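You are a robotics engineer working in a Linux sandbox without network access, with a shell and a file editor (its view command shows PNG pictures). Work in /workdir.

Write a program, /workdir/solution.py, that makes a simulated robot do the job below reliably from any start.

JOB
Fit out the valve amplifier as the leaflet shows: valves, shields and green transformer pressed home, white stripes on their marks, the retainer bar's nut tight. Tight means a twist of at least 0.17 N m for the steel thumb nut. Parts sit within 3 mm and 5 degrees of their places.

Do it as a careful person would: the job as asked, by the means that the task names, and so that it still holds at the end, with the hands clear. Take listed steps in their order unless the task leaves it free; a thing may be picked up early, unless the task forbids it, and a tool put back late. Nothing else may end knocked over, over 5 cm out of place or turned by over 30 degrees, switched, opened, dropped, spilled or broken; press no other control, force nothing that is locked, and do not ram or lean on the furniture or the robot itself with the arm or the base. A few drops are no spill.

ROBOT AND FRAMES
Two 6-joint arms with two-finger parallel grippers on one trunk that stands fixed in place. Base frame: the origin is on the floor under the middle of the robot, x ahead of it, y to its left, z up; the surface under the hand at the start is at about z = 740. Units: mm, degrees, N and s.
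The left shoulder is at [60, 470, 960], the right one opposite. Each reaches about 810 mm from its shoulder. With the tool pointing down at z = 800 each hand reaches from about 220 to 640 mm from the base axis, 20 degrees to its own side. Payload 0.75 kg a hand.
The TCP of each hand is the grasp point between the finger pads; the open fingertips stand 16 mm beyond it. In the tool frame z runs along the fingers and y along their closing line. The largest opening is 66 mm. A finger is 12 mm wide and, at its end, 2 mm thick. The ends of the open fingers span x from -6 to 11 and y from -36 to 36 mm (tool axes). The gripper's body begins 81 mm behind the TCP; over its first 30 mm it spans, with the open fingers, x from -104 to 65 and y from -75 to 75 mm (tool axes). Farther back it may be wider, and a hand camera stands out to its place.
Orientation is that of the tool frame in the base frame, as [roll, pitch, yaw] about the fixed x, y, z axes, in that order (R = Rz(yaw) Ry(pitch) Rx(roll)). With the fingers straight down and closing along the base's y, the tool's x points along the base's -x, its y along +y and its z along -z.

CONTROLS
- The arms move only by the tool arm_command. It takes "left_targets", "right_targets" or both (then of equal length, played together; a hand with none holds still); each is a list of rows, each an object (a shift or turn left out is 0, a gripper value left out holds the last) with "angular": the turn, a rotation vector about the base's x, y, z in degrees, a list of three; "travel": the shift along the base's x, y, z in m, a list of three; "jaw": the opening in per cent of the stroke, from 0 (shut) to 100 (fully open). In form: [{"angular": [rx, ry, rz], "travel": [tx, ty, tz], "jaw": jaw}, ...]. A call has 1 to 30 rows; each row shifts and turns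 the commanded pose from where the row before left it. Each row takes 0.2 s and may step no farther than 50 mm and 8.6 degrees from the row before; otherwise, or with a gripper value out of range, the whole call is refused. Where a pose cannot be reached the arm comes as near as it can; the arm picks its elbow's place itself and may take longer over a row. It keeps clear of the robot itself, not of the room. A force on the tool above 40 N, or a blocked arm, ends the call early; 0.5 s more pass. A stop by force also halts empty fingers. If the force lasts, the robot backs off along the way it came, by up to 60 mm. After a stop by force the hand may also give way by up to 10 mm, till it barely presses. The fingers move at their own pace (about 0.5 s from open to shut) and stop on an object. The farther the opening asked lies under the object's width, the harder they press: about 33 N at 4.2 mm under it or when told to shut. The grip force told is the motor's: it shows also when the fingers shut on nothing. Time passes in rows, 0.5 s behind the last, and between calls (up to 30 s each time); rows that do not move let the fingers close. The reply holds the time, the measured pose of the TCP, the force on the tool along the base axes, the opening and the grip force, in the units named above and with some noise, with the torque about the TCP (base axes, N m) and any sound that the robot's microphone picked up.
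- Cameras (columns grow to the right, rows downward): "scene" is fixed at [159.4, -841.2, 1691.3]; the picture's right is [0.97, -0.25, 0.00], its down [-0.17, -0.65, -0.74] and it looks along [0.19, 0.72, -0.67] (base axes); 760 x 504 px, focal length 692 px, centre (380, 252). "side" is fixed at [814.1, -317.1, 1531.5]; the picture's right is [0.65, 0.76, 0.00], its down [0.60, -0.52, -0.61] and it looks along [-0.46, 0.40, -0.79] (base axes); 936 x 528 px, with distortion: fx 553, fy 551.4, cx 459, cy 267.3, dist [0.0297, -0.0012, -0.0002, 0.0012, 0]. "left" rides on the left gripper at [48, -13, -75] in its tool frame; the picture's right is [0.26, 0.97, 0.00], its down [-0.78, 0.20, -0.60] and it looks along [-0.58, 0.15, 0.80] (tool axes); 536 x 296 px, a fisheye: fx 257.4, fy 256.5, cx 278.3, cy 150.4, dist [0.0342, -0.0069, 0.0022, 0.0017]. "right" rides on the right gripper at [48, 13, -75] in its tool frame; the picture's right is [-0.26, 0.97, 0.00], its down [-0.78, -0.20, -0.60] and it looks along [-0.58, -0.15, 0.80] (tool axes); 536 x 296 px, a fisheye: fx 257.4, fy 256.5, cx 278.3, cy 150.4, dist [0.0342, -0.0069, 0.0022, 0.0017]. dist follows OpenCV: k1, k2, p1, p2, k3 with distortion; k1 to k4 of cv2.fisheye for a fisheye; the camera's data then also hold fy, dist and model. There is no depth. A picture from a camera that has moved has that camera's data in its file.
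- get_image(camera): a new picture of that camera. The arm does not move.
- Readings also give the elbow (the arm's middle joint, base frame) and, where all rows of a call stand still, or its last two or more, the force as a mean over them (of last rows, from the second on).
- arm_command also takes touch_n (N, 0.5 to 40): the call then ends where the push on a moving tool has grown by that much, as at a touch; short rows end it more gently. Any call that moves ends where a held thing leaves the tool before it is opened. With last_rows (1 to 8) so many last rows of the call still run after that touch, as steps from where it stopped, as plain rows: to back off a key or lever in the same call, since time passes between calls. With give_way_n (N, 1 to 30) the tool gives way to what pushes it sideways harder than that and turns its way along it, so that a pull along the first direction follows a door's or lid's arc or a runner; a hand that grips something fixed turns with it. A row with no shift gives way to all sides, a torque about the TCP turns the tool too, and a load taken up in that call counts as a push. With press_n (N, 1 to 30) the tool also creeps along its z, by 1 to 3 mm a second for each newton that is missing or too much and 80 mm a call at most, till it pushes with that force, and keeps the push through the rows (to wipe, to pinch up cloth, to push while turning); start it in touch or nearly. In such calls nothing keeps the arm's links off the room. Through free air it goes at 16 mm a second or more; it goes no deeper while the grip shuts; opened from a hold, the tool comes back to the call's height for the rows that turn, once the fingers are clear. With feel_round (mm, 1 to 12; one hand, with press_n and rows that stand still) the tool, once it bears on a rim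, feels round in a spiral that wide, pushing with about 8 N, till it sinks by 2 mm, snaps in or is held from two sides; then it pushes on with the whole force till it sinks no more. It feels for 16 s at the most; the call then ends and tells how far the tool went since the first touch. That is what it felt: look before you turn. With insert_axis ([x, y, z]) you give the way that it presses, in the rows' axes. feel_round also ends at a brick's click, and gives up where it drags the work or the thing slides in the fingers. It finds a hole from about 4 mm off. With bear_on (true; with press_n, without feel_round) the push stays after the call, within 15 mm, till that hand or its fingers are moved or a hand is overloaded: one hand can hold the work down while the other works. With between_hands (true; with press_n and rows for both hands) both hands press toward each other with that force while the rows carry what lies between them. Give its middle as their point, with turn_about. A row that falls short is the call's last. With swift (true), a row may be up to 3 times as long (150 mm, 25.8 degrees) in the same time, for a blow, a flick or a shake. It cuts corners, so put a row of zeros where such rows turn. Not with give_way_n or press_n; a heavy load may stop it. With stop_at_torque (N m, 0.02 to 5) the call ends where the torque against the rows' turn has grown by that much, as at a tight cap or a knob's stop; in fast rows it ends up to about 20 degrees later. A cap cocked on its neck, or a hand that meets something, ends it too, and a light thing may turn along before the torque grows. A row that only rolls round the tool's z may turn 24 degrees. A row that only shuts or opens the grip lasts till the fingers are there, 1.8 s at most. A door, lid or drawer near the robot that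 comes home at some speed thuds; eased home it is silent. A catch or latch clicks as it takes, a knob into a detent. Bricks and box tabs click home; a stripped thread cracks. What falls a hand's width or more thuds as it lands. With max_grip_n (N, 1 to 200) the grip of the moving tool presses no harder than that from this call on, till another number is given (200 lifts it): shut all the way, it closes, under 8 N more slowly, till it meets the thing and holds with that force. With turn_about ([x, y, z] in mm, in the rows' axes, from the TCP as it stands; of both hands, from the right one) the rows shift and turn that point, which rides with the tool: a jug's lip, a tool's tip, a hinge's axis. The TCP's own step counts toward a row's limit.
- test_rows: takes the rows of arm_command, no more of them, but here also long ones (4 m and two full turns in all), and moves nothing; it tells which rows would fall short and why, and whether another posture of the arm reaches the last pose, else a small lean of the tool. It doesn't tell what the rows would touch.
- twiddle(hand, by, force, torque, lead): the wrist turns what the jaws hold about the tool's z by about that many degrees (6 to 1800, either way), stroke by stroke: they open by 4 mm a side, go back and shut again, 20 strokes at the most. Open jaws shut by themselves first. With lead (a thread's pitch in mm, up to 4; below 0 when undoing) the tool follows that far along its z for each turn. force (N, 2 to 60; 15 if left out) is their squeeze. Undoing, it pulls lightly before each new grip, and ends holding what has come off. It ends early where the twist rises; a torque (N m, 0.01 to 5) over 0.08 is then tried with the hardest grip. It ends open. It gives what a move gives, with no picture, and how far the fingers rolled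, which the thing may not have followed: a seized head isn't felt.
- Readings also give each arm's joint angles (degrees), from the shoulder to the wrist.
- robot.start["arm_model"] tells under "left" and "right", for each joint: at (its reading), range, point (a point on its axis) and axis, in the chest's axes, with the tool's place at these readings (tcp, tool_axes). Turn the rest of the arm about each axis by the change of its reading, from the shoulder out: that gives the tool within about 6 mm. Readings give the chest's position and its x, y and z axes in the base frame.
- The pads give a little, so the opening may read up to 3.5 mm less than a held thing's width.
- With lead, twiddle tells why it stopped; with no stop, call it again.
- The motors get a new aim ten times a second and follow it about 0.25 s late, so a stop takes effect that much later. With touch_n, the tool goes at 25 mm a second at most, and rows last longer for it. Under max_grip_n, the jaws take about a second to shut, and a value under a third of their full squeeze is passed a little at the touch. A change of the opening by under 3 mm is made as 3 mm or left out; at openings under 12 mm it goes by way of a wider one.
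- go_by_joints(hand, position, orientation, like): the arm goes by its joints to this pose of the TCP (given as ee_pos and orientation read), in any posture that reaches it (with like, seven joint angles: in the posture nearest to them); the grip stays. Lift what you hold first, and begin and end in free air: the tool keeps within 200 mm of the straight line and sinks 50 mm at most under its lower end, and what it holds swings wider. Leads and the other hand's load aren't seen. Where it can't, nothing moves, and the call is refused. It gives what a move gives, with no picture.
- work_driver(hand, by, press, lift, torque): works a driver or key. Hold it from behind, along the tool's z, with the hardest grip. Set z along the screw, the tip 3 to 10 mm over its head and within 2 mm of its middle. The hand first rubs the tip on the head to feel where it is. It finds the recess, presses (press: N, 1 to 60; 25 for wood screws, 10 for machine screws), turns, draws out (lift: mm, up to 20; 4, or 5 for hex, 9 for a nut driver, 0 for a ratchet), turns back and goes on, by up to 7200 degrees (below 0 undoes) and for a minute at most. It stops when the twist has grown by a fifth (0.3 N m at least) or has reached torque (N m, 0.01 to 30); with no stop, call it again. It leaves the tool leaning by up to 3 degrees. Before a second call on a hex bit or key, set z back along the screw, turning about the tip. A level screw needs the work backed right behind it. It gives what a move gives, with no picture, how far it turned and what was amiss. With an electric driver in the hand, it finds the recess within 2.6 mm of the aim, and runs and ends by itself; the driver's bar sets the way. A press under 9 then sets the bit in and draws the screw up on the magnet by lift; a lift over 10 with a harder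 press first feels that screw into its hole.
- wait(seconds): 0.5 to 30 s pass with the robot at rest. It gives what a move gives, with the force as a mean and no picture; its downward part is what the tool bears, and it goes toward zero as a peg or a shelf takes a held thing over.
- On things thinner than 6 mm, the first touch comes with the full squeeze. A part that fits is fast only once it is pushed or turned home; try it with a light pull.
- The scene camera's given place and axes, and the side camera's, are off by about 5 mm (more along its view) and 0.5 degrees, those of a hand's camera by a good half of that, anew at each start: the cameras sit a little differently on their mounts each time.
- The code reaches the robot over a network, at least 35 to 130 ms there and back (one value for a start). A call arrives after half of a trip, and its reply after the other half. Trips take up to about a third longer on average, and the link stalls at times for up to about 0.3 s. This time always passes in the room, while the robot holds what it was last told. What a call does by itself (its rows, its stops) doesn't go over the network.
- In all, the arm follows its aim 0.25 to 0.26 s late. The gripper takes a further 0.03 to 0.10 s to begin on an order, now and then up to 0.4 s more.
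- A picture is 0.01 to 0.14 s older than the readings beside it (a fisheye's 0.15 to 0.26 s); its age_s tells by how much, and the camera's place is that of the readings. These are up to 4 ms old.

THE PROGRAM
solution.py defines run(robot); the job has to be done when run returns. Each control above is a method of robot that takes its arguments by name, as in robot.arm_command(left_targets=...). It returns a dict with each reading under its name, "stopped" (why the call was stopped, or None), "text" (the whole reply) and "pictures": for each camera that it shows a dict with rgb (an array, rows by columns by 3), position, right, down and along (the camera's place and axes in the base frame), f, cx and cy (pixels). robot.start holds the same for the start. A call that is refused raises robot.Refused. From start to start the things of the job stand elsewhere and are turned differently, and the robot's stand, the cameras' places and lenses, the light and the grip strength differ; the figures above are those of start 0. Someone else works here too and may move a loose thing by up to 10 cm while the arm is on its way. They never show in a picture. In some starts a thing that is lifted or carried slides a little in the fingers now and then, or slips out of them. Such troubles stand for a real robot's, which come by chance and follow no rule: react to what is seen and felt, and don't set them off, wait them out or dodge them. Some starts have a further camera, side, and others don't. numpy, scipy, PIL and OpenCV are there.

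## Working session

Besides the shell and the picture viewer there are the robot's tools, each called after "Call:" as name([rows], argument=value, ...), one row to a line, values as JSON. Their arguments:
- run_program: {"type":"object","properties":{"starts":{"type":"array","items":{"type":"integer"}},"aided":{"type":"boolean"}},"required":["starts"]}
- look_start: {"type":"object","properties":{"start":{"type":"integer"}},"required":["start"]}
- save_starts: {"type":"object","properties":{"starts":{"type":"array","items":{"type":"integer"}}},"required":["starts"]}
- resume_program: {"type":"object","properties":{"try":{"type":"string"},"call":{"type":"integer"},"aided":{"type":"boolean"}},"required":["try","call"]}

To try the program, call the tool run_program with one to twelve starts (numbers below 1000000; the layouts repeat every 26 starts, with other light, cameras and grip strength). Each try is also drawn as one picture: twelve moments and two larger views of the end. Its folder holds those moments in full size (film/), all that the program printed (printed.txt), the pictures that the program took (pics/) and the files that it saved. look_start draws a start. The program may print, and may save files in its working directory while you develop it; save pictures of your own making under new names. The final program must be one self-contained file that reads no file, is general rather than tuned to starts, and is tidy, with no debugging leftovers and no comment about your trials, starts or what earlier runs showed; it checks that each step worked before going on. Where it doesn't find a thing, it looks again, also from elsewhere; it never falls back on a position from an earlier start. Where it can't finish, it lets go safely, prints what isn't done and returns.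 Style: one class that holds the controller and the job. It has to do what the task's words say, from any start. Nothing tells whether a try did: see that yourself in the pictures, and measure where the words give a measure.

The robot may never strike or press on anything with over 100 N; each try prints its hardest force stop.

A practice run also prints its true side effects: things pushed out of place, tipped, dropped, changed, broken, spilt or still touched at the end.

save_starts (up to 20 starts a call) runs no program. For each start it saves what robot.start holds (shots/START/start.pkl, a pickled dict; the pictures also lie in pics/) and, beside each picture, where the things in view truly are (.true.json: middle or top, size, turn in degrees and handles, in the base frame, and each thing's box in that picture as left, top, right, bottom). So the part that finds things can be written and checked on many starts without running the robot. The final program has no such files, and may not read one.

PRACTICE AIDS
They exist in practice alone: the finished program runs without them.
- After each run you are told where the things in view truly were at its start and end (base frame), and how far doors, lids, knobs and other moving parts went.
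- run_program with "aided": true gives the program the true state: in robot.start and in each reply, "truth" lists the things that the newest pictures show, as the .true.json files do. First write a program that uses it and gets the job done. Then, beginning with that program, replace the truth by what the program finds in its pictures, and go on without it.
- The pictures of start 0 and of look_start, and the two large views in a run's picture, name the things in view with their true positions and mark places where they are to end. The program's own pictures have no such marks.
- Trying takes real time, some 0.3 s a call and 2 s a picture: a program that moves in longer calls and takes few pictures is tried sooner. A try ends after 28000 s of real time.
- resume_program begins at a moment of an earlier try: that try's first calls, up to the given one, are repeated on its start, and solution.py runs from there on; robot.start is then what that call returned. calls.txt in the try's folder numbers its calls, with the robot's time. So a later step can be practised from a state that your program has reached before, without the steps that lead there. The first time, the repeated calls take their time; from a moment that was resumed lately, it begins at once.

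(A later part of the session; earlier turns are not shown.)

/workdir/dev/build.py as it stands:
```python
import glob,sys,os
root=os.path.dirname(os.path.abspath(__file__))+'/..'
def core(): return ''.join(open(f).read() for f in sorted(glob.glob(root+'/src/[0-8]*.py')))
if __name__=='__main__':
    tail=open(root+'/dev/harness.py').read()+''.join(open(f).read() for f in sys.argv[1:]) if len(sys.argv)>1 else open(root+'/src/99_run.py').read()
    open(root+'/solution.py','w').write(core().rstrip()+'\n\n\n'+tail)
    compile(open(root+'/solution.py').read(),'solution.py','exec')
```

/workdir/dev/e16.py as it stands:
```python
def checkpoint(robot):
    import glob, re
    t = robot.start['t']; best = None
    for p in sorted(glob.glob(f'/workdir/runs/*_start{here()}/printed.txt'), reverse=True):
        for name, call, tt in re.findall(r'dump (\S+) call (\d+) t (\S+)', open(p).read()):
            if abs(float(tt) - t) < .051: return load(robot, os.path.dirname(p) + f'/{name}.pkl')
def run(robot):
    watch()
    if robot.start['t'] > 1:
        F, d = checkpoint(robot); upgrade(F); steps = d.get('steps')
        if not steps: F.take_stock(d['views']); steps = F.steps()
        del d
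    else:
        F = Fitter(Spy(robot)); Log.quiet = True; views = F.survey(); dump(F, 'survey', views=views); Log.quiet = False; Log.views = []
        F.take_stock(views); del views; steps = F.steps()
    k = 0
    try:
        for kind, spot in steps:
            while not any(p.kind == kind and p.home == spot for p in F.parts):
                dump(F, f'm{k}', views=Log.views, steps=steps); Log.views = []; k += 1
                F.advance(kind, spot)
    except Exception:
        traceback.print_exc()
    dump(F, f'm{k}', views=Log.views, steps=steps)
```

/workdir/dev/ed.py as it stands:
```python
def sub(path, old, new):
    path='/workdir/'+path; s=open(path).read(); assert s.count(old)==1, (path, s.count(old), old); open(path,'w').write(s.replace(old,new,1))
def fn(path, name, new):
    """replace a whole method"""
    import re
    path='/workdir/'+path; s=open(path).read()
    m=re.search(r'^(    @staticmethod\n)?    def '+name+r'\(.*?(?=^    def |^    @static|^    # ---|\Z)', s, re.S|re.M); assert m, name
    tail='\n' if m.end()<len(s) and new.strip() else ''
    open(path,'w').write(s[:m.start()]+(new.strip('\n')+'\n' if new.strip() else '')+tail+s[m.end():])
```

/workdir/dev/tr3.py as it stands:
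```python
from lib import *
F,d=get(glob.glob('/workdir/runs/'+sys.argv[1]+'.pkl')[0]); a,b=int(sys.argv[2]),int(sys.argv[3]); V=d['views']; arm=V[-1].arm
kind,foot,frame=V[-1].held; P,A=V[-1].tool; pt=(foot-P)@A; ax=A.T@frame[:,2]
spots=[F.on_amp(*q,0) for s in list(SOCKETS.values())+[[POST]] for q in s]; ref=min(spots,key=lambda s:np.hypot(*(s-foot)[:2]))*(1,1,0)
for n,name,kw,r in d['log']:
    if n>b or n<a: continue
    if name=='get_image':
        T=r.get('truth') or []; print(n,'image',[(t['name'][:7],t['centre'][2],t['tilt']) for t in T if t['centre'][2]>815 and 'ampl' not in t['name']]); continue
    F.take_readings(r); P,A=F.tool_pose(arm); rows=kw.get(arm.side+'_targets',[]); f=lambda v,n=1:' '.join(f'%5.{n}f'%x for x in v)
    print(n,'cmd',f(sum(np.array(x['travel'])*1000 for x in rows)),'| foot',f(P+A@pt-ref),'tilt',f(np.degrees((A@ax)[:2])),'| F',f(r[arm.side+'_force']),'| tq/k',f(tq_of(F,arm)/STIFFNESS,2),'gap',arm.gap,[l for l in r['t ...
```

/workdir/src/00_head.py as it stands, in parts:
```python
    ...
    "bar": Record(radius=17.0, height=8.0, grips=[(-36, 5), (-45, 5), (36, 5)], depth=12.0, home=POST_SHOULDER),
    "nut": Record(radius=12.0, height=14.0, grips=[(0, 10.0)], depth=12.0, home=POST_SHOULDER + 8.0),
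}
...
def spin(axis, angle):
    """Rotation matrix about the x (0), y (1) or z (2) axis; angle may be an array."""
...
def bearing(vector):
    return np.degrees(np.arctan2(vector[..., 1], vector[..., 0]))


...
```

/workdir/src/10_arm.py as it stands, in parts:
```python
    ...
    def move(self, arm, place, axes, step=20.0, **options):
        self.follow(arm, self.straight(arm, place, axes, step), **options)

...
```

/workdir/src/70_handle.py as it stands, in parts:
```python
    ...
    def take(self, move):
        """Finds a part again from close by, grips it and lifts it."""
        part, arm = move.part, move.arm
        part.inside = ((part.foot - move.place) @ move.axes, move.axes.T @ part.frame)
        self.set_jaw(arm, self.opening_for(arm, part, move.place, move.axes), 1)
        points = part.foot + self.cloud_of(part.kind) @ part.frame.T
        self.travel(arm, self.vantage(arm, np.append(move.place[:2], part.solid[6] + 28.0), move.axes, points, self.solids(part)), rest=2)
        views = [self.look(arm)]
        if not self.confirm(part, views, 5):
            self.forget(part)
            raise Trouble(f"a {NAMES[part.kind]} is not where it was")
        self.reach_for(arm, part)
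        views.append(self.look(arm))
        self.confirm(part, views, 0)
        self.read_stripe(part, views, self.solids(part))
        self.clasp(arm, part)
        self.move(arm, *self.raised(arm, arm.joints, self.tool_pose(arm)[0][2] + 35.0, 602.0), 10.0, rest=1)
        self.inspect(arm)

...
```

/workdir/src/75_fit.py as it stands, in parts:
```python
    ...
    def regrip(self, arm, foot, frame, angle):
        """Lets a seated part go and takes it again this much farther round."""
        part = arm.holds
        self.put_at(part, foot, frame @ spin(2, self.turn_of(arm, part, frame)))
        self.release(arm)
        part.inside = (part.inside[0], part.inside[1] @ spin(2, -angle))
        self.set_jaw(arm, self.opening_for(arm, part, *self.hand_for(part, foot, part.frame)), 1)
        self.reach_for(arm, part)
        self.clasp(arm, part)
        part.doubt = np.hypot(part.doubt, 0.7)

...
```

```bash
cd /workdir; head -50 runs/041_start0/printed.txt | cut -c1-200; cd dev; python3 tr3.py '041*/m1' 726 780 | cut -c1-200
```

```text
dump m0 call 580 t 890.6
  #580 next_move(0) ==== nut (37.0, 41.0): nut at [260.,228.,740.] left merit 3.3 lean 25 head -127 h 15 aside None t 891
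  #583 confirm(0) v0 score 1.14 moved [-0.4,0.6,-0.3] z 739.9 tilt [-0.1,-0.]
  #588 confirm(0) v1 score 1.17 moved [0.1,0.3,0.3] z 740.3 tilt [-0.2,-0.1]
  #591 inspect(1) v2 share 0.84/0.84 change [0.2,-1.2,0.5,-0.4,0.] gap 23.8
  #593 inspect(1) v3 share 0.88/0.88 change [0.,-0.5,-0.3,0.1,0.] gap 23.8
  #593 sight_again(0) fit 0.73 share 0.20 n 4 off [-0.5,0.5,-1.2] [-0.2,0.2,0.2] | true-est (tool x,y,z) [-1.4,1.5,-0.5] tilt 1 est [0.8,-1.2]
  #595 inspect(1) v4 share 0.85/0.82 change [0.,-0.1,-0.4,0.6,0.] gap 23.8
  #595 sight_again(0) fit 0.75 share 0.15 n 3 off [-0.1,0.9,-1.6] [-0.1,0.1,0.] | true-est (tool x,y,z) [-1.4,0.2,-1.8] tilt 1 est [0.3,0.]
  #600 aim_over(4) [0.8,-0.5,3.8]
  #603 touch_down(3) [-0.5,-0.1,-2.2]
  #605 touch_down(2) [0.4,-0.3,3.]
  #607 swivel(2) -40.0 turn 132.1 off [0.3,0.1,0.2] Tz 0.14 valve amp [461.,57.,822.] -93.0 retainer  [498.,19.,888.] -92.0 steel thu [499.,18.,905.] -43.0 large [840.0, 840.0]
  #613 settle(1) MISS [2.1,0.2,1.5]
  #618 regrip(11) 88 gap 23.0
  #620 swivel(2) -88.0 turn 44.1 off [0.2,-0.2,0.1] Tz 0.13 valve amp [461.,57.,822.] -93.0 retainer  [498.,19.,888.] -92.0 steel thu [499.,18.,904.] -132.0 large [840.0, 840.0]
  #630 regrip(10) 84 gap 23.2
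  #632 swivel(2) -84.0 turn -39.3 off [0.4,-0.7,-0.] Tz 0.14 valve amp [461.,57.,822.] -93.0 retainer  [498.,19.,888.] -92.0 steel thu [499.,18.,904.] 139.0 large [840.0, 840.0]
  #642 settle(1) MISS [0.4,-1.3,0.2]
  #643 regrip(11) 84 gap 23.0
  #645 swivel(2) -84.0 turn -123.5 off [0.2,-0.3,0.] Tz 0.14 valve amp [461.,57.,822.] -93.0 retainer  [498.,19.,888.] -92.0 steel thu [499.,18.,904.] 49.0 large [840.0, 840.0]
  #655 regrip(10) 84 gap 23.2
  #657 swivel(2) -84.0 turn 151.8 off [0.4,-0.4,0.] Tz 0.06 valve amp [461.,57.,822.] -93.0 retainer  [498.,19.,888.] -92.0 steel thu [499.,18.,904.] -41.0 large [840.0, 840.0]
  #665 regrip(8) 88 gap 23.0
  #667 swivel(2) -88.0 turn 64.2 off [0.4,-0.5,0.1] Tz 0.05 valve amp [461.,57.,822.] -93.0 retainer  [498.,19.,888.] -92.0 steel thu [499.,18.,903.] -131.0 large [840.0, 840.0]
  #675 regrip(8) 84 gap 23.2
  #677 swivel(2) -84.0 turn -19.4 off [0.4,0.2,0.2] Tz 0.11 valve amp [461.,57.,822.] -93.0 retainer  [498.,19.,888.] -92.0 steel thu [499.,18.,903.] 139.0 large [840.0, 840.0]
  #687 settle(1) MISS [-0.5,1.1,-1.2]
  #688 regrip(11) 84 gap 23.0
  #690 swivel(2) -84.0 turn -103.1 off [0.4,0.,0.1] Tz 0.15 valve amp [461.,57.,822.] -93.0 retainer  [498.,19.,888.] -92.0 steel thu [499.,18.,903.] 50.0 large [840.0, 840.0]
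  #700 regrip(10) 84 gap 23.5
  #702 swivel(2) -84.0 turn 172.8 off [0.3,0.2,0.1] Tz 0.15 valve amp [461.,57.,822.] -93.0 retainer  [498.,19.,888.] -92.0 steel thu [499.,18.,903.] -39.0 large [840.0, 840.0]
  #712 regrip(10) 84 gap 23.0
  #714 swivel(2) -84.0 turn 88.9 off [0.3,-0.1,-0.1] Tz 0.16 valve amp [461.,57.,822.] -93.0 retainer  [498.,19.,888.] -92.0 steel thu [499.,18.,902.] -128.0 large [840.0, 840.0]
  #723 regrip(9) 84 gap 23.2
  #725 swivel(2) -84.0 turn 5.4 off [0.2,0.2,-0.2] Tz 0.15 valve amp [461.,57.,822.] -93.0 retainer  [498.,19.,888.] -92.0 steel thu [499.,18.,902.] 143.0 large [840.0, 840.0]
  #734 settle(2) MISS [0.1,1.,-1.9]
  #735 regrip(10) 80 gap 22.8
  #737 swivel(2) -80.0 turn -74.1 off [0.3,-0.3,0.3] Tz 0.25 valve amp [461.,57.,822.] -93.0 retainer  [499.,18.,888.] -95.0 steel thu [499.,18.,902.] 52.0 large [840.0, 840.0]
  #745 regrip(8) 84 gap 23.0
  #747 swivel(2) -84.0 turn -157.4 off [0.1,0.4,0.1] Tz 0.15 valve amp [461.,57.,822.] -93.0 retainer  [499.,18.,888.] -93.0 steel thu [499.,18.,902.] -35.0 large [840.0, 840.0]
  #756 regrip(9) 84 gap 23.0
  #758 swivel(2) -84.0 turn 119.3 off [0.,0.2,-0.1] Tz 0.20 valve amp [461.,57.,822.] -93.0 retainer  [499.,18.,888.] -94.0 steel thu [499.,18.,901.] -124.0 large [840.0, 840.0]
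  #767 regrip(9) 84 gap 22.5
  #769 swivel(2) -88.0 turn 31.9 off [-0.1,-0.3,0.2] Tz 0.18 valve amp [461.,57.,822.] -93.0 retainer  [500.,18.,888.] -92.0 steel thu [499.,18.,901.] 143.0 large [840.0, 840.0]
  regrip raised: the fingers did not close on the thumb nut
Traceback (most recent call last):
  File "solution.py", line 2009, in run
    F.advance(kind, spot)
    ~~~~~~~~~^^^^^^^^^^^^
726 cmd   3.4  -3.1   5.8 | foot   0.4   6.0 888.4 tilt  -0.7  -3.0 | F -27.4  25.7  -0.4 | tq/k  0.25  2.02  0.00 -0.06  0.57 -0.02 gap 23.0 
727 cmd   0.0   0.0   0.0 | foot   2.6   4.4 887.6 tilt  -1.2  -2.5 | F  10.7  -9.8   4.5 | tq/k -0.07  0.10  0.19  0.18 -0.48  0.02 gap 48.0 
728 cmd   2.1  -0.1  28.9 | foot   5.0   3.9 917.1 tilt  -1.7  -2.5 | F -23.9  21.0  -5.5 | tq/k -0.04  0.90 -0.10 -0.10  0.42  0.04 gap 48.0 
729 cmd   0.0   0.0   0.0 | foot   5.0   3.9 917.2 tilt  -1.7  -2.5 | F -20.4  18.1  -5.0 | tq/k -0.00  0.75 -0.08 -0.12  0.48  0.03 gap 48.0 
730 cmd  -6.8  -5.9   5.1 | foot  -3.8   0.5 914.3 tilt   2.2  -1.2 | F -17.3  22.0  -3.5 | tq/k -0.03  0.80 -0.18 -0.22 -0.50 -0.05 gap 48.0 
731 cmd  -2.0   0.4   3.7 | foot  -4.8  -1.2 902.4 tilt   3.0  -0.4 | F  18.6 -23.3   3.1 | tq/k  0.17 -1.17  0.08  0.07 -0.53 -0.01 gap 48.0 
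732 cmd   0.6   2.5  -8.2 | foot  -4.4   1.4 890.9 tilt   3.0  -0.6 | F  19.3 -26.4   2.7 | tq/k -0.17 -1.28  0.13 -0.10 -0.51 -0.04 gap 48.0 
733 cmd  -1.9  -0.2 -25.7 | foot  -3.7   3.7 888.4 tilt   2.7  -1.2 | F   6.5  -9.5   5.4 | tq/k -0.11  0.44  0.23 -0.17 -0.49 -0.02 gap 48.0 
734 cmd  -1.0  -2.3   0.3 | foot  -5.0   2.5 886.6 tilt   2.8  -1.3 | F -17.0  22.8  -4.3 | tq/k  0.06  0.64 -0.23 -0.11  0.46 -0.06 gap 48.0 
735 cmd   0.0   0.0   0.0 | foot  -6.0   1.1 886.7 tilt   2.8  -1.1 | F  -2.7   2.5   3.0 | tq/k -0.10  0.80  0.12 -0.22 -0.16 -0.21 gap 22.8 
736 cmd   4.9   9.2 -12.4 | foot   0.2   6.4 887.0 tilt  -0.3  -2.2 | F -18.2  14.7  -0.1 | tq/k -0.14  1.29 -0.00  0.07  0.48 -0.28 gap 22.8 
737 image [('retaine', 888.0, 1), ('large v', 840.0, 0), ('large v', 840.0, 0), ('small v', 824.0, 0), ('green t', 824.0, 0), ('valve s', 824.0, 0), ('valve s', 824.0, 0), ('valve s', 823.0, 0), ('ste
738 cmd   2.4  -2.5   6.8 | foot   0.3   6.3 887.0 tilt  -0.3  -2.3 | F -14.0  12.2   0.6 | tq/k -0.06  0.93 -0.07 -0.29 -0.48 -0.16 gap 22.8 
739 cmd   0.0   0.0   0.0 | foot   1.2   6.7 887.0 tilt  -0.5  -2.4 | F -17.9  16.5  -0.7 | tq/k  0.09  1.00 -0.12 -0.09 -0.27 -0.06 gap 47.8 
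740 cmd   1.4   0.5  29.9 | foot   2.7   5.4 917.0 tilt  -1.1  -2.1 | F -23.7  21.4  -6.7 | tq/k  0.09  0.65 -0.18 -0.12  0.45 -0.01 gap 47.8 
741 cmd   0.0   0.0   0.0 | foot   2.8   5.3 917.0 tilt  -1.1  -2.1 | F -22.0  19.8  -5.5 | tq/k  0.07  0.77 -0.13 -0.15  0.44  0.01 gap 47.8 
742 cmd  -6.5  -7.1   4.9 | foot  -5.4   0.7 915.9 tilt   2.6  -0.3 | F -16.4  21.3  -2.6 | tq/k -0.01  0.97 -0.10 -0.11 -0.43  0.04 gap 47.8 
743 cmd  -1.2   0.8 -17.4 | foot  -4.8   0.2 902.2 tilt   2.9  -0.7 | F   5.9  -7.4   6.1 | tq/k  0.09  0.66  0.23 -0.11 -0.48  0.01 gap 47.8 
744 cmd  -2.1  -2.2  10.5 | foot  -6.8   0.8 887.3 tilt   3.1  -0.6 | F  21.2 -25.9   2.2 | tq/k  0.34 -1.37  0.09 -0.19 -0.49 -0.05 gap 47.8 
745 cmd   0.0   0.0   0.0 | foot  -7.1   0.6 887.1 tilt   2.9  -0.6 | F  15.5 -20.7   0.0 | tq/k  0.04 -1.45 -0.01  0.34 -0.46  0.04 gap 23.0 
746 cmd   4.9  11.9 -34.6 | foot  -0.0   8.2 887.2 tilt  -0.7  -2.4 | F -18.0  16.0  -0.6 | tq/k  0.06  1.24 -0.04  0.02  0.49 -0.10 gap 22.8 
747 image [('retaine', 888.0, 1), ('large v', 840.0, 0), ('large v', 840.0, 0), ('small v', 824.0, 0), ('green t', 824.0, 0), ('valve s', 824.0, 0), ('valve s', 824.0, 0), ('valve s', 823.0, 0), ('ste
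748 cmd   4.2  -3.7   7.4 | foot   0.3   8.0 887.0 tilt  -0.8  -2.7 | F -21.2  20.4   0.9 | tq/k  0.24  1.65 -0.05 -0.41 -0.15 -0.13 gap 22.8 
749 cmd   0.0   0.0   0.0 | foot   2.3   6.6 887.6 tilt  -1.3  -2.4 | F -16.1  14.7  -1.3 | tq/k  0.04  0.67 -0.19 -0.08 -0.51 -0.14 gap 47.8 
750 cmd   1.5   0.4  29.8 | foot   4.6   6.1 916.1 tilt  -1.9  -2.2 | F -22.1  19.0  -6.3 | tq/k -0.09  0.57 -0.19 -0.14  0.49  0.00 gap 47.8 
751 cmd   0.0   0.0   0.0 | foot   4.9   6.7 916.6 tilt  -1.9  -2.4 | F -21.4  19.1  -4.7 | tq/k  0.03  0.90 -0.10 -0.16  0.49 -0.03 gap 47.8 
752 cmd -10.1  -8.5   3.7 | foot  -7.1  -0.6 915.3 tilt   2.3  -0.8 | F -17.2  23.6  -3.4 | tq/k  0.09  0.99 -0.10 -0.13 -0.21 -0.00 gap 47.8 
753 cmd  -0.9   1.3   5.2 | foot  -8.9  -1.4 901.2 tilt   3.0  -0.4 | F  10.2 -14.7  -1.1 | tq/k -0.10 -1.31 -0.10  0.20 -0.24 -0.05 gap 47.8 
754 cmd   2.8   2.6  -9.5 | foot  -6.6   1.8 890.2 tilt   2.7  -0.6 | F  20.0 -26.4   2.6 | tq/k  0.06 -1.30  0.11 -0.21 -0.50 -0.03 gap 47.8 
755 cmd  -2.7  -1.6 -25.1 | foot  -6.2   1.8 887.2 tilt   2.7  -0.6 | F   8.2 -10.4   4.9 | tq/k  0.11  0.24  0.20 -0.11 -0.54  0.01 gap 47.8 
756 cmd   0.0   0.0   0.0 | foot  -7.5   0.5 887.1 tilt   2.6  -0.6 | F  -5.7   7.2   0.4 | tq/k -0.06  0.54 -0.00 -0.13 -0.05  0.01 gap 23.0 
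757 cmd   6.1  11.8 -12.6 | foot  -0.2   8.3 887.0 tilt  -0.7  -2.0 | F -15.8  12.0  -0.1 | tq/k -0.26  1.18  0.02  0.02  0.70 -0.11 gap 22.8 
758 image [('retaine', 888.0, 1), ('large v', 840.0, 0), ('large v', 840.0, 0), ('small v', 824.0, 0), ('green t', 824.0, 0), ('valve s', 824.0, 0), ('valve s', 824.0, 0), ('valve s', 823.0, 0), ('ste
759 cmd   4.3  -4.0   6.7 | foot   0.3   8.1 886.8 tilt  -0.8  -2.0 | F   8.3  -5.2  11.4 | tq/k  0.32  1.70  0.47 -0.37 -0.96 -0.26 gap 22.8 
760 cmd   0.0   0.0   0.0 | foot   3.8   7.1 887.3 tilt  -1.8  -1.8 | F   5.9  -5.5   4.8 | tq/k -0.07  0.48  0.20 -0.15 -0.50 -0.12 gap 47.8 
761 cmd   2.1  -0.0  52.6 | foot   4.7   7.2 913.9 tilt  -2.0  -1.9 | F  -6.0   3.8  -7.7 | tq/k -0.23 -1.12 -0.32 -0.07  0.42 -0.01 gap 47.8 
762 cmd   0.0   0.0   0.0 | foot   4.8   7.3 914.7 tilt  -2.1  -1.9 | F  -1.6   1.0  -6.4 | tq/k -0.05 -1.16 -0.27 -0.18  0.38 -0.05 gap 47.8 
763 cmd -10.0  -8.6 -17.8 | foot  -5.2   1.2 913.6 tilt   2.5  -0.9 | F -11.1  14.3  -1.0 | tq/k -0.02  0.74 -0.05 -0.12 -0.48  0.04 gap 47.8 
764 cmd  -3.8  -0.5  -0.7 | foot  -6.2  -0.5 913.5 tilt   2.3  -0.8 | F   6.6  -8.7   4.6 | tq/k  0.00  0.33  0.18 -0.21 -0.05  0.05 gap 47.8 
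765 cmd   0.9   1.3   3.6 | foot  -8.6   1.0 896.0 tilt   2.8  -0.9 | F  15.0 -19.3   1.6 | tq/k  0.14 -1.08  0.03  0.03 -0.36  0.05 gap 47.8 
766 cmd   1.0  -0.1  -8.9 | foot  -8.1   2.0 887.1 tilt   2.8  -0.8 | F  19.9 -27.7   1.5 | tq/k -0.11 -1.55  0.08  0.14 -0.50  0.01 gap 47.8 
767 cmd   0.0   0.0   0.0 | foot  -9.5   0.3 887.1 tilt   2.9  -0.5 | F   9.3 -14.0   0.6 | tq/k -0.19 -0.80  0.03  0.17 -0.25  0.05 gap 22.5 
768 cmd   6.4  13.2 -32.3 | foot   0.1  10.0 887.2 tilt  -0.4  -2.4 | F -19.8  14.8   0.1 | tq/k -0.35  1.44  0.04  0.09  0.59 -0.09 gap 22.5 
769 image [('retaine', 888.0, 2), ('large v', 840.0, 0), ('large v', 840.0, 0), ('small v', 824.0, 0), ('green t', 824.0, 0), ('valve s', 824.0, 0), ('valve s', 824.0, 0), ('valve s', 823.0, 0), ('ste
770 cmd   2.1  -2.5   7.1 | foot   0.3  10.0 887.1 tilt  -0.4  -2.6 | F  -6.5   6.3   0.7 | tq/k  0.04  0.55 -0.01 -0.24 -0.26  0.14 gap 22.5 
771 cmd   0.0   0.0   0.0 | foot   1.6  10.3 887.3 tilt  -0.6  -2.5 | F   2.2  -2.2   1.9 | tq/k -0.07  0.13  0.04  0.16 -0.42 -0.02 gap 47.5 
772 cmd   1.4   0.4  27.3 | foot   2.8  11.4 913.0 tilt  -1.1  -2.7 | F -20.6  17.0  -5.1 | tq/k -0.13  0.64 -0.13  0.15  0.44  0.10 gap 47.5 
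773 cmd   0.0   0.0   0.0 | foot   2.8  11.3 913.3 tilt  -1.1  -2.7 | F -20.2  16.7  -6.4 | tq/k -0.11  0.33 -0.19  0.06  0.45 -0.01 gap 47.5 
774 cmd  -9.9 -11.7   4.5 | foot  -8.7   1.5 914.5 tilt   2.8  -0.4 | F -18.1  22.6  -5.1 | tq/k -0.22  0.59 -0.21 -0.13 -0.22  0.13 gap 47.5 
775 cmd  -3.3  -1.3   3.2 | foot  -9.6   1.8 897.1 tilt   2.9  -0.8 | F  14.6 -17.9   0.8 | tq/k  0.26 -1.24 -0.02 -0.14 -0.48  0.05 gap 47.5 
776 cmd  -0.6  -0.1 -10.1 | foot -10.9   0.9 889.9 tilt   3.1  -0.7 | F  -2.1   3.4  -5.4 | tq/k  0.02 -0.83 -0.21  0.17  0.51  0.05 gap 47.5 
777 cmd   2.0   2.3 -23.2 | foot  -9.6   0.2 889.8 tilt   2.9  -0.5 | F   2.9  -4.8   5.4 | tq/k -0.08  0.74  0.21 -0.16 -0.51 -0.00 gap 47.5 
778 cmd   0.3   0.3  -1.6 | foot  -9.4   0.7 887.6 tilt   2.9  -0.6 | F  -0.4  -1.1   4.0 | tq/k -0.18  0.69  0.14 -0.10 -0.51  0.02 gap 47.5 
779 cmd   0.0   0.0   0.0 | foot -11.9   1.0 885.7 tilt   3.4  -1.1 | F  -7.2   7.3   4.0 | tq/k -0.34  1.38  0.18 -0.17 -0.01  0.04 gap 19.0 
780 cmd   0.0   0.0   0.0 | foot -11.4   1.1 885.5 tilt   3.3  -1.1 | F -18.6  22.8  -3.0 | tq/k -0.32  0.90 -0.17  0.00  0.24 -0.02 gap 38.0 
```

```bash
cd /workdir/dev; cat > /tmp/e.py <<'E'
from ed import *
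sub('src/00_head.py','grips=[(0, 10.0)], depth=12.0','grips=[(0, 11.0)], depth=12.0')
sub('src/70_handle.py','        part.inside = ((part.foot - move.place) @ move.axes, move.axes.T @ part.frame)\n','        part.inside = part.planned = ((part.foot - move.place) @ move.axes, move.axes.T @ part.frame)\n')
sub('src/75_fit.py','''        part.inside = (part.inside[0], part.inside[1] @ spin(2, -angle))
''','''        part.inside = (part.planned[0], part.planned[1] @ spin(2, bearing(part.planned[1].T @ part.inside[1][:, 0]) - angle))
''')
E
PYTHONPATH=$PYTHONPATH:. python3 /tmp/e.py; cd ..; python3 dev/build.py dev/e16.py
```

```text
(no output)
```

Call:
resume_program(try="038_start0", call=580, aided=true)

```text
start 0: the program ran to its end; ended at 1243 s after 230 calls; force stops 0; side effects: none; picture: runs/042_start0/film.png
truly, at the start (base frame, mm): valve amplifier middle [461.0, 57.0, 822.0], turned -93.0 degrees; retainer bar middle [317.0, -125.0, 756.0], turned -80.0 degrees; large valve middle [610.0, -66.0, 787.0], turned -35.0 degrees; large valve middle [622.0, -154.0, 787.0], turned 85.0 degrees; small valve middle [604.0, -13.0, 768.0], turned -164.0 degrees; small valve middle [271.0, -24.0, 768.0], turned -52.0 degrees; small valve middle [561.0, -206.0, 768.0], turned 65.0 degrees; green transformer middle [393.0, -161.0, 781.0], turned -65.0 degrees; valve shield middle [309.0, 85.0, 773.0], turned 87.0 degrees; valve shield middle [326.0, 140.0, 773.0], turned -177.0 degrees; valve shield middle [342.0, 202.0, 773.0], turned 31.0 degrees; steel thumb nut middle [263.0, 230.0, 747.0], turned -92.0 degrees; orange block middle [410.0, 263.0, 765.0], turned -94.0 degrees; short cream block middle [330.0, 263.0, 752.0],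 turned -90.0 degrees; wooden rest middle [317.0, -125.0, 746.0], turned 10.0 degrees; teal block middle [410.0, 337.0, 777.0], turned -98.0 degrees
truly, at the end (base frame, mm): valve amplifier middle [461.0, 57.0, 822.0], turned -93.0 degrees; retainer bar middle [498.0, 19.0, 888.0], turned -93.0 degrees; large valve middle [497.0, -19.0, 840.0], turned -91.0 degrees; large valve middle [501.0, 55.0, 840.0], turned -95.0 degrees; small valve middle [418.0, 33.0, 824.0], turned 151.0 degrees; green transformer middle [415.0, -21.0, 824.0], turned -94.0 degrees; valve shield middle [423.0, 137.0, 824.0], turned 22.0 degrees; valve shield middle [421.0, 85.0, 824.0], turned 162.0 degrees; valve shield middle [418.0, 33.0, 823.0], turned 73.0 degrees; steel thumb nut middle [499.0, 18.0, 901.0], turned 69.0 degrees; valve rack middle [469.0, -131.0, 751.0], turned -90.0 degrees; amplifier leaflet middle [767.0, 37.0, 873.0], turned -86.0 degrees; tall brown block middle [570.0, 263.0, 790.0], turned -86.0 degrees; orange block middle [490.0, 263.0, 765.0], turned -88.0 degrees; wooden rest middle [317.0, -125.0, 746.0], turned 10.0 degrees; orange block middle [410.0, 263.0, 765.0], turned -94.0 degrees
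14 valve amp [461.,57.,822.] -93.0 retainer  [498.,19.,888.] -92.0 steel thu [499.,18.,902.] -131.0 large [840.0, 840.0]
  #740 regrip(10) 84 gap 23.2
  #742 swivel(2) -84.0 turn -21.6 off [-0.1,0.3,-0.1] Tz 0.16 valve amp [461.,57.,822.] -93.0 retainer  [498.,19.,888.] -93.0 steel thu [499.,18.,902.] 139.0 large [840.0, 840.0]
  #752 regrip(10) 84 gap 23.5
  #754 swivel(2) -84.0 turn -105.8 off [-0.3,-0.,0.2] Tz 0.15 valve amp [461.,57.,822.] -93.0 retainer  [498.,19.,888.] -93.0 steel thu [499.,18.,902.] 49.0 large [840.0, 840.0]
  #764 regrip(10) 80 gap 23.8
  #766 swivel(2) -80.0 turn 174.2 off [-0.3,0.1,-0.1] Tz 0.14 valve amp [461.,57.,822.] -93.0 retainer  [498.,19.,888.] -93.0 steel thu [499.,18.,902.] -34.0 large [840.0, 840.0]
  #776 regrip(10) 84 gap 24.2
  #778 swivel(2) -84.0 turn 90.2 off [-0.3,0.2,0.3] Tz 0.12 valve amp [461.,57.,822.] -93.0 retainer  [498.,19.,888.] -93.0 steel thu [499.,18.,901.] -120.0 large [840.0, 840.0]
  #786 settle(1) MISS [-1.6,-0.3,0.3]
  #789 regrip(11) 84 gap 24.2
  #791 swivel(2) -84.0 turn 6.0 off [-0.1,-0.1,-0.2] Tz 0.17 valve amp [461.,57.,822.] -93.0 retainer  [498.,19.,888.] -93.0 steel thu [499.,18.,901.] 153.0 large [840.0, 840.0]
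  #799 settle(1) MISS [-1.1,0.5,0.2]
  #800 regrip(9) 84 gap 24.5
  #802 swivel(2) -84.0 turn -78.1 off [0.,-0.,0.] Tz 0.16 valve amp [461.,57.,822.] -93.0 retainer  [498.,19.,888.] -93.0 steel thu [499.,18.,901.] 69.0 large [840.0, 840.0]
  #810 lower(3) False [-0.8,3.5,1.5]
  regrip raised: the fingers met something over a thumb nut
Traceback (most recent call last):
  File "solution.py", line 2009, in run
    F.advance(kind, spot)
    ~~~~~~~~~^^^^^^^^^^^^
  File "solution.py", line 1746, in advance
    {"shield": self.cover, "bar": self.lay_bar, "nut": self.screw_on}.get(kind, self.plug_in)(move.arm, spot)
    ~~~~~~~~~~~~~~~~~~~~~~~~~~~~~~~~~~~~~~~~~~~~~~~~~~~~~~~~~~~~~~~~~~~~~~~~~~~~~~~~~~~~~~~~~^^^^^^^^^^^^^^^^
  File "solution.py", line 1709, in screw_on
    self.regrip(arm, foot, frame, min(high, 150.0 + low))
    ~~~~~~~~~~~^^^^^^^^^^^^^^^^^^^^^^^^^^^^^^^^^^^^^^^^^^
  File "solution.py", line 1924, in g
    try: r = f(self, *a, **k)
             ~^^^^^^^^^^^^^^^
  File "solution.py", line 1573, in regrip
    self.reach_for(arm, part)
    ~~~~~~~~~~~~~~^^^^^^^^^^^
  File "solution.py", line 1402, in reach_for
    raise Trouble(f"the fingers met something over a {NAMES[part.kind]}")
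<run_path>.Trouble: the fingers met something over a thumb nut
dump m1 call 810 t 1243.1
```

```bash
cd /workdir; cut -c1-200 runs/042_start0/printed.txt | grep -v regrip
```

```text
dump m0 call 580 t 890.6
  #580 next_move(0) ==== nut (37.0, 41.0): nut at [260.,228.,740.] left merit 4.3 lean 25 head -127 h 16 aside None t 891
  #583 confirm(0) v0 score 1.17 moved [-0.3,1.1,-0.3] z 739.9 tilt [-0.,-0.]
  #588 confirm(0) v1 score 1.17 moved [0.6,1.,1.2] z 741.1 tilt [-0.1,-0.2]
  #592 inspect(1) v2 share 0.82/0.82 change [0.2,-1.2,0.3,-0.1,0.] gap 23.8
  #594 inspect(1) v3 share 0.88/0.88 change [0.,-0.3,-0.6,0.2,0.] gap 23.8
  #594 sight_again(0) fit 0.76 share 0.15 n 3 off [0.3,1.1,-1.2] [-0.,-0.1,-0.1] | true-est (tool x,y,z) [-1.2,0.8,-1.2] tilt 0 est [0.6,-0.4]
  #596 inspect(1) v4 share 0.82/0.82 change [0.,-0.5,-0.5,0.3,0.] gap 23.8
  #596 sight_again(0) fit 0.53 share 0.20 n 4 off [1.8,-0.5,-3.] [0.5,-0.1,-0.3] | true-est (tool x,y,z) [1.7,-0.4,-4.3] tilt 1 est [-0.5,-0.]
  #602 aim_over(5) [0.4,-0.2,5.2]
  #605 touch_down(3) [-0.8,1.4,0.2]
  #607 touch_down(2) [0.2,-0.1,5.5]
  #609 swivel(2) -36.0 turn 136.1 off [-0.5,-0.3,0.] Tz 0.13 valve amp [461.,57.,822.] -93.0 retainer  [498.,19.,888.] -92.0 steel thu [499.,18.,905.] -40.0 large [840.0, 840.0]
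  #615 settle(1) MISS [1.7,-1.4,0.6]
  #620 swivel(2) -80.0 turn 55.8 off [-0.4,0.1,0.] Tz 0.14 valve amp [461.,57.,822.] -93.0 retainer  [498.,19.,888.] -92.0 steel thu [499.,18.,904.] -123.0 large [840.0, 840.0]
  #632 swivel(2) -76.0 turn -19.9 off [-0.1,0.5,0.1] Tz 0.04 valve amp [461.,57.,822.] -93.0 retainer  [498.,19.,888.] -92.0 steel thu [499.,18.,904.] 161.0 large [840.0, 840.0]
  #643 swivel(2) -76.0 turn -95.8 off [-0.3,-0.4,-0.2] Tz 0.16 valve amp [461.,57.,822.] -93.0 retainer  [498.,19.,888.] -92.0 steel thu [499.,18.,904.] 87.0 large [840.0, 840.0]
  #651 settle(1) MISS [-1.5,-0.5,1.2]
  #655 swivel(2) -80.0 turn -176.0 off [-0.5,-0.2,-0.] Tz 0.13 valve amp [461.,57.,822.] -93.0 retainer  [498.,19.,888.] -92.0 steel thu [499.,18.,904.] 5.0 large [840.0, 840.0]
  #666 swivel(2) -76.0 turn 108.1 off [-0.1,-0.,0.2] Tz 0.15 valve amp [461.,57.,822.] -93.0 retainer  [498.,19.,888.] -92.0 steel thu [499.,18.,903.] -74.0 large [840.0, 840.0]
  #677 swivel(2) -80.0 turn 27.9 off [-0.4,-0.2,-0.2] Tz 0.14 valve amp [461.,57.,822.] -93.0 retainer  [498.,19.,888.] -92.0 steel thu [499.,18.,903.] -155.0 large [840.0, 840.0]
  #690 swivel(2) -80.0 turn -52.4 off [-0.,-0.1,0.3] Tz 0.16 valve amp [461.,57.,822.] -93.0 retainer  [498.,19.,888.] -92.0 steel thu [499.,18.,903.] 125.0 large [840.0, 840.0]
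  #705 swivel(2) -80.0 turn -132.7 off [-0.3,0.1,0.3] Tz 0.16 valve amp [461.,57.,822.] -93.0 retainer  [498.,19.,888.] -92.0 steel thu [499.,18.,903.] 47.0 large [840.0, 840.0]
  #717 settle(1) MISS [0.6,-0.4,2.]
  #720 swivel(2) -80.0 turn 147.0 off [-0.1,-0.4,0.] Tz 0.17 valve amp [461.,57.,822.] -93.0 retainer  [498.,19.,888.] -92.0 steel thu [499.,18.,903.] -40.0 large [840.0, 840.0]
  #730 swivel(2) -84.0 turn 62.7 off [-0.2,0.4,-0.1] Tz 0.14 valve amp [461.,57.,822.] -93.0 retainer  [498.,19.,888.] -92.0 steel thu [499.,18.,902.] -131.0 large [840.0, 840.0]
  #742 swivel(2) -84.0 turn -21.6 off [-0.1,0.3,-0.1] Tz 0.16 valve amp [461.,57.,822.] -93.0 retainer  [498.,19.,888.] -93.0 steel thu [499.,18.,902.] 139.0 large [840.0, 840.0]
  #754 swivel(2) -84.0 turn -105.8 off [-0.3,-0.,0.2] Tz 0.15 valve amp [461.,57.,822.] -93.0 retainer  [498.,19.,888.] -93.0 steel thu [499.,18.,902.] 49.0 large [840.0, 840.0]
  #766 swivel(2) -80.0 turn 174.2 off [-0.3,0.1,-0.1] Tz 0.14 valve amp [461.,57.,822.] -93.0 retainer  [498.,19.,888.] -93.0 steel thu [499.,18.,902.] -34.0 large [840.0, 840.0]
  #778 swivel(2) -84.0 turn 90.2 off [-0.3,0.2,0.3] Tz 0.12 valve amp [461.,57.,822.] -93.0 retainer  [498.,19.,888.] -93.0 steel thu [499.,18.,901.] -120.0 large [840.0, 840.0]
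  #786 settle(1) MISS [-1.6,-0.3,0.3]
  #791 swivel(2) -84.0 turn 6.0 off [-0.1,-0.1,-0.2] Tz 0.17 valve amp [461.,57.,822.] -93.0 retainer  [498.,19.,888.] -93.0 steel thu [499.,18.,901.] 153.0 large [840.0, 840.0]
  #799 settle(1) MISS [-1.1,0.5,0.2]
  #802 swivel(2) -84.0 turn -78.1 off [0.,-0.,0.] Tz 0.16 valve amp [461.,57.,822.] -93.0 retainer  [498.,19.,888.] -93.0 steel thu [499.,18.,901.] 69.0 large [840.0, 840.0]
  #810 lower(3) False [-0.8,3.5,1.5]
Traceback (most recent call last):
  File "solution.py", line 2009, in run
    F.advance(kind, spot)
    ~~~~~~~~~^^^^^^^^^^^^
  File "solution.py", line 1746, in advance
    {"shield": self.cover, "bar": self.lay_bar, "nut": self.screw_on}.get(kind, self.plug_in)(move.arm, spot)
    ~~~~~~~~~~~~~~~~~~~~~~~~~~~~~~~~~~~~~~~~~~~~~~~~~~~~~~~~~~~~~~~~~~~~~~~~~~~~~~~~~~~~~~~~~^^^^^^^^^^^^^^^^
  File "solution.py", line 1709, in screw_on
  File "solution.py", line 1924, in g
    try: r = f(self, *a, **k)
             ~^^^^^^^^^^^^^^^
  File "solution.py", line 1402, in reach_for
    raise Trouble(f"the fingers met something over a {NAMES[part.kind]}")
<run_path>.Trouble: the fingers met something over a thumb nut
dump m1 call 810 t 1243.1
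```

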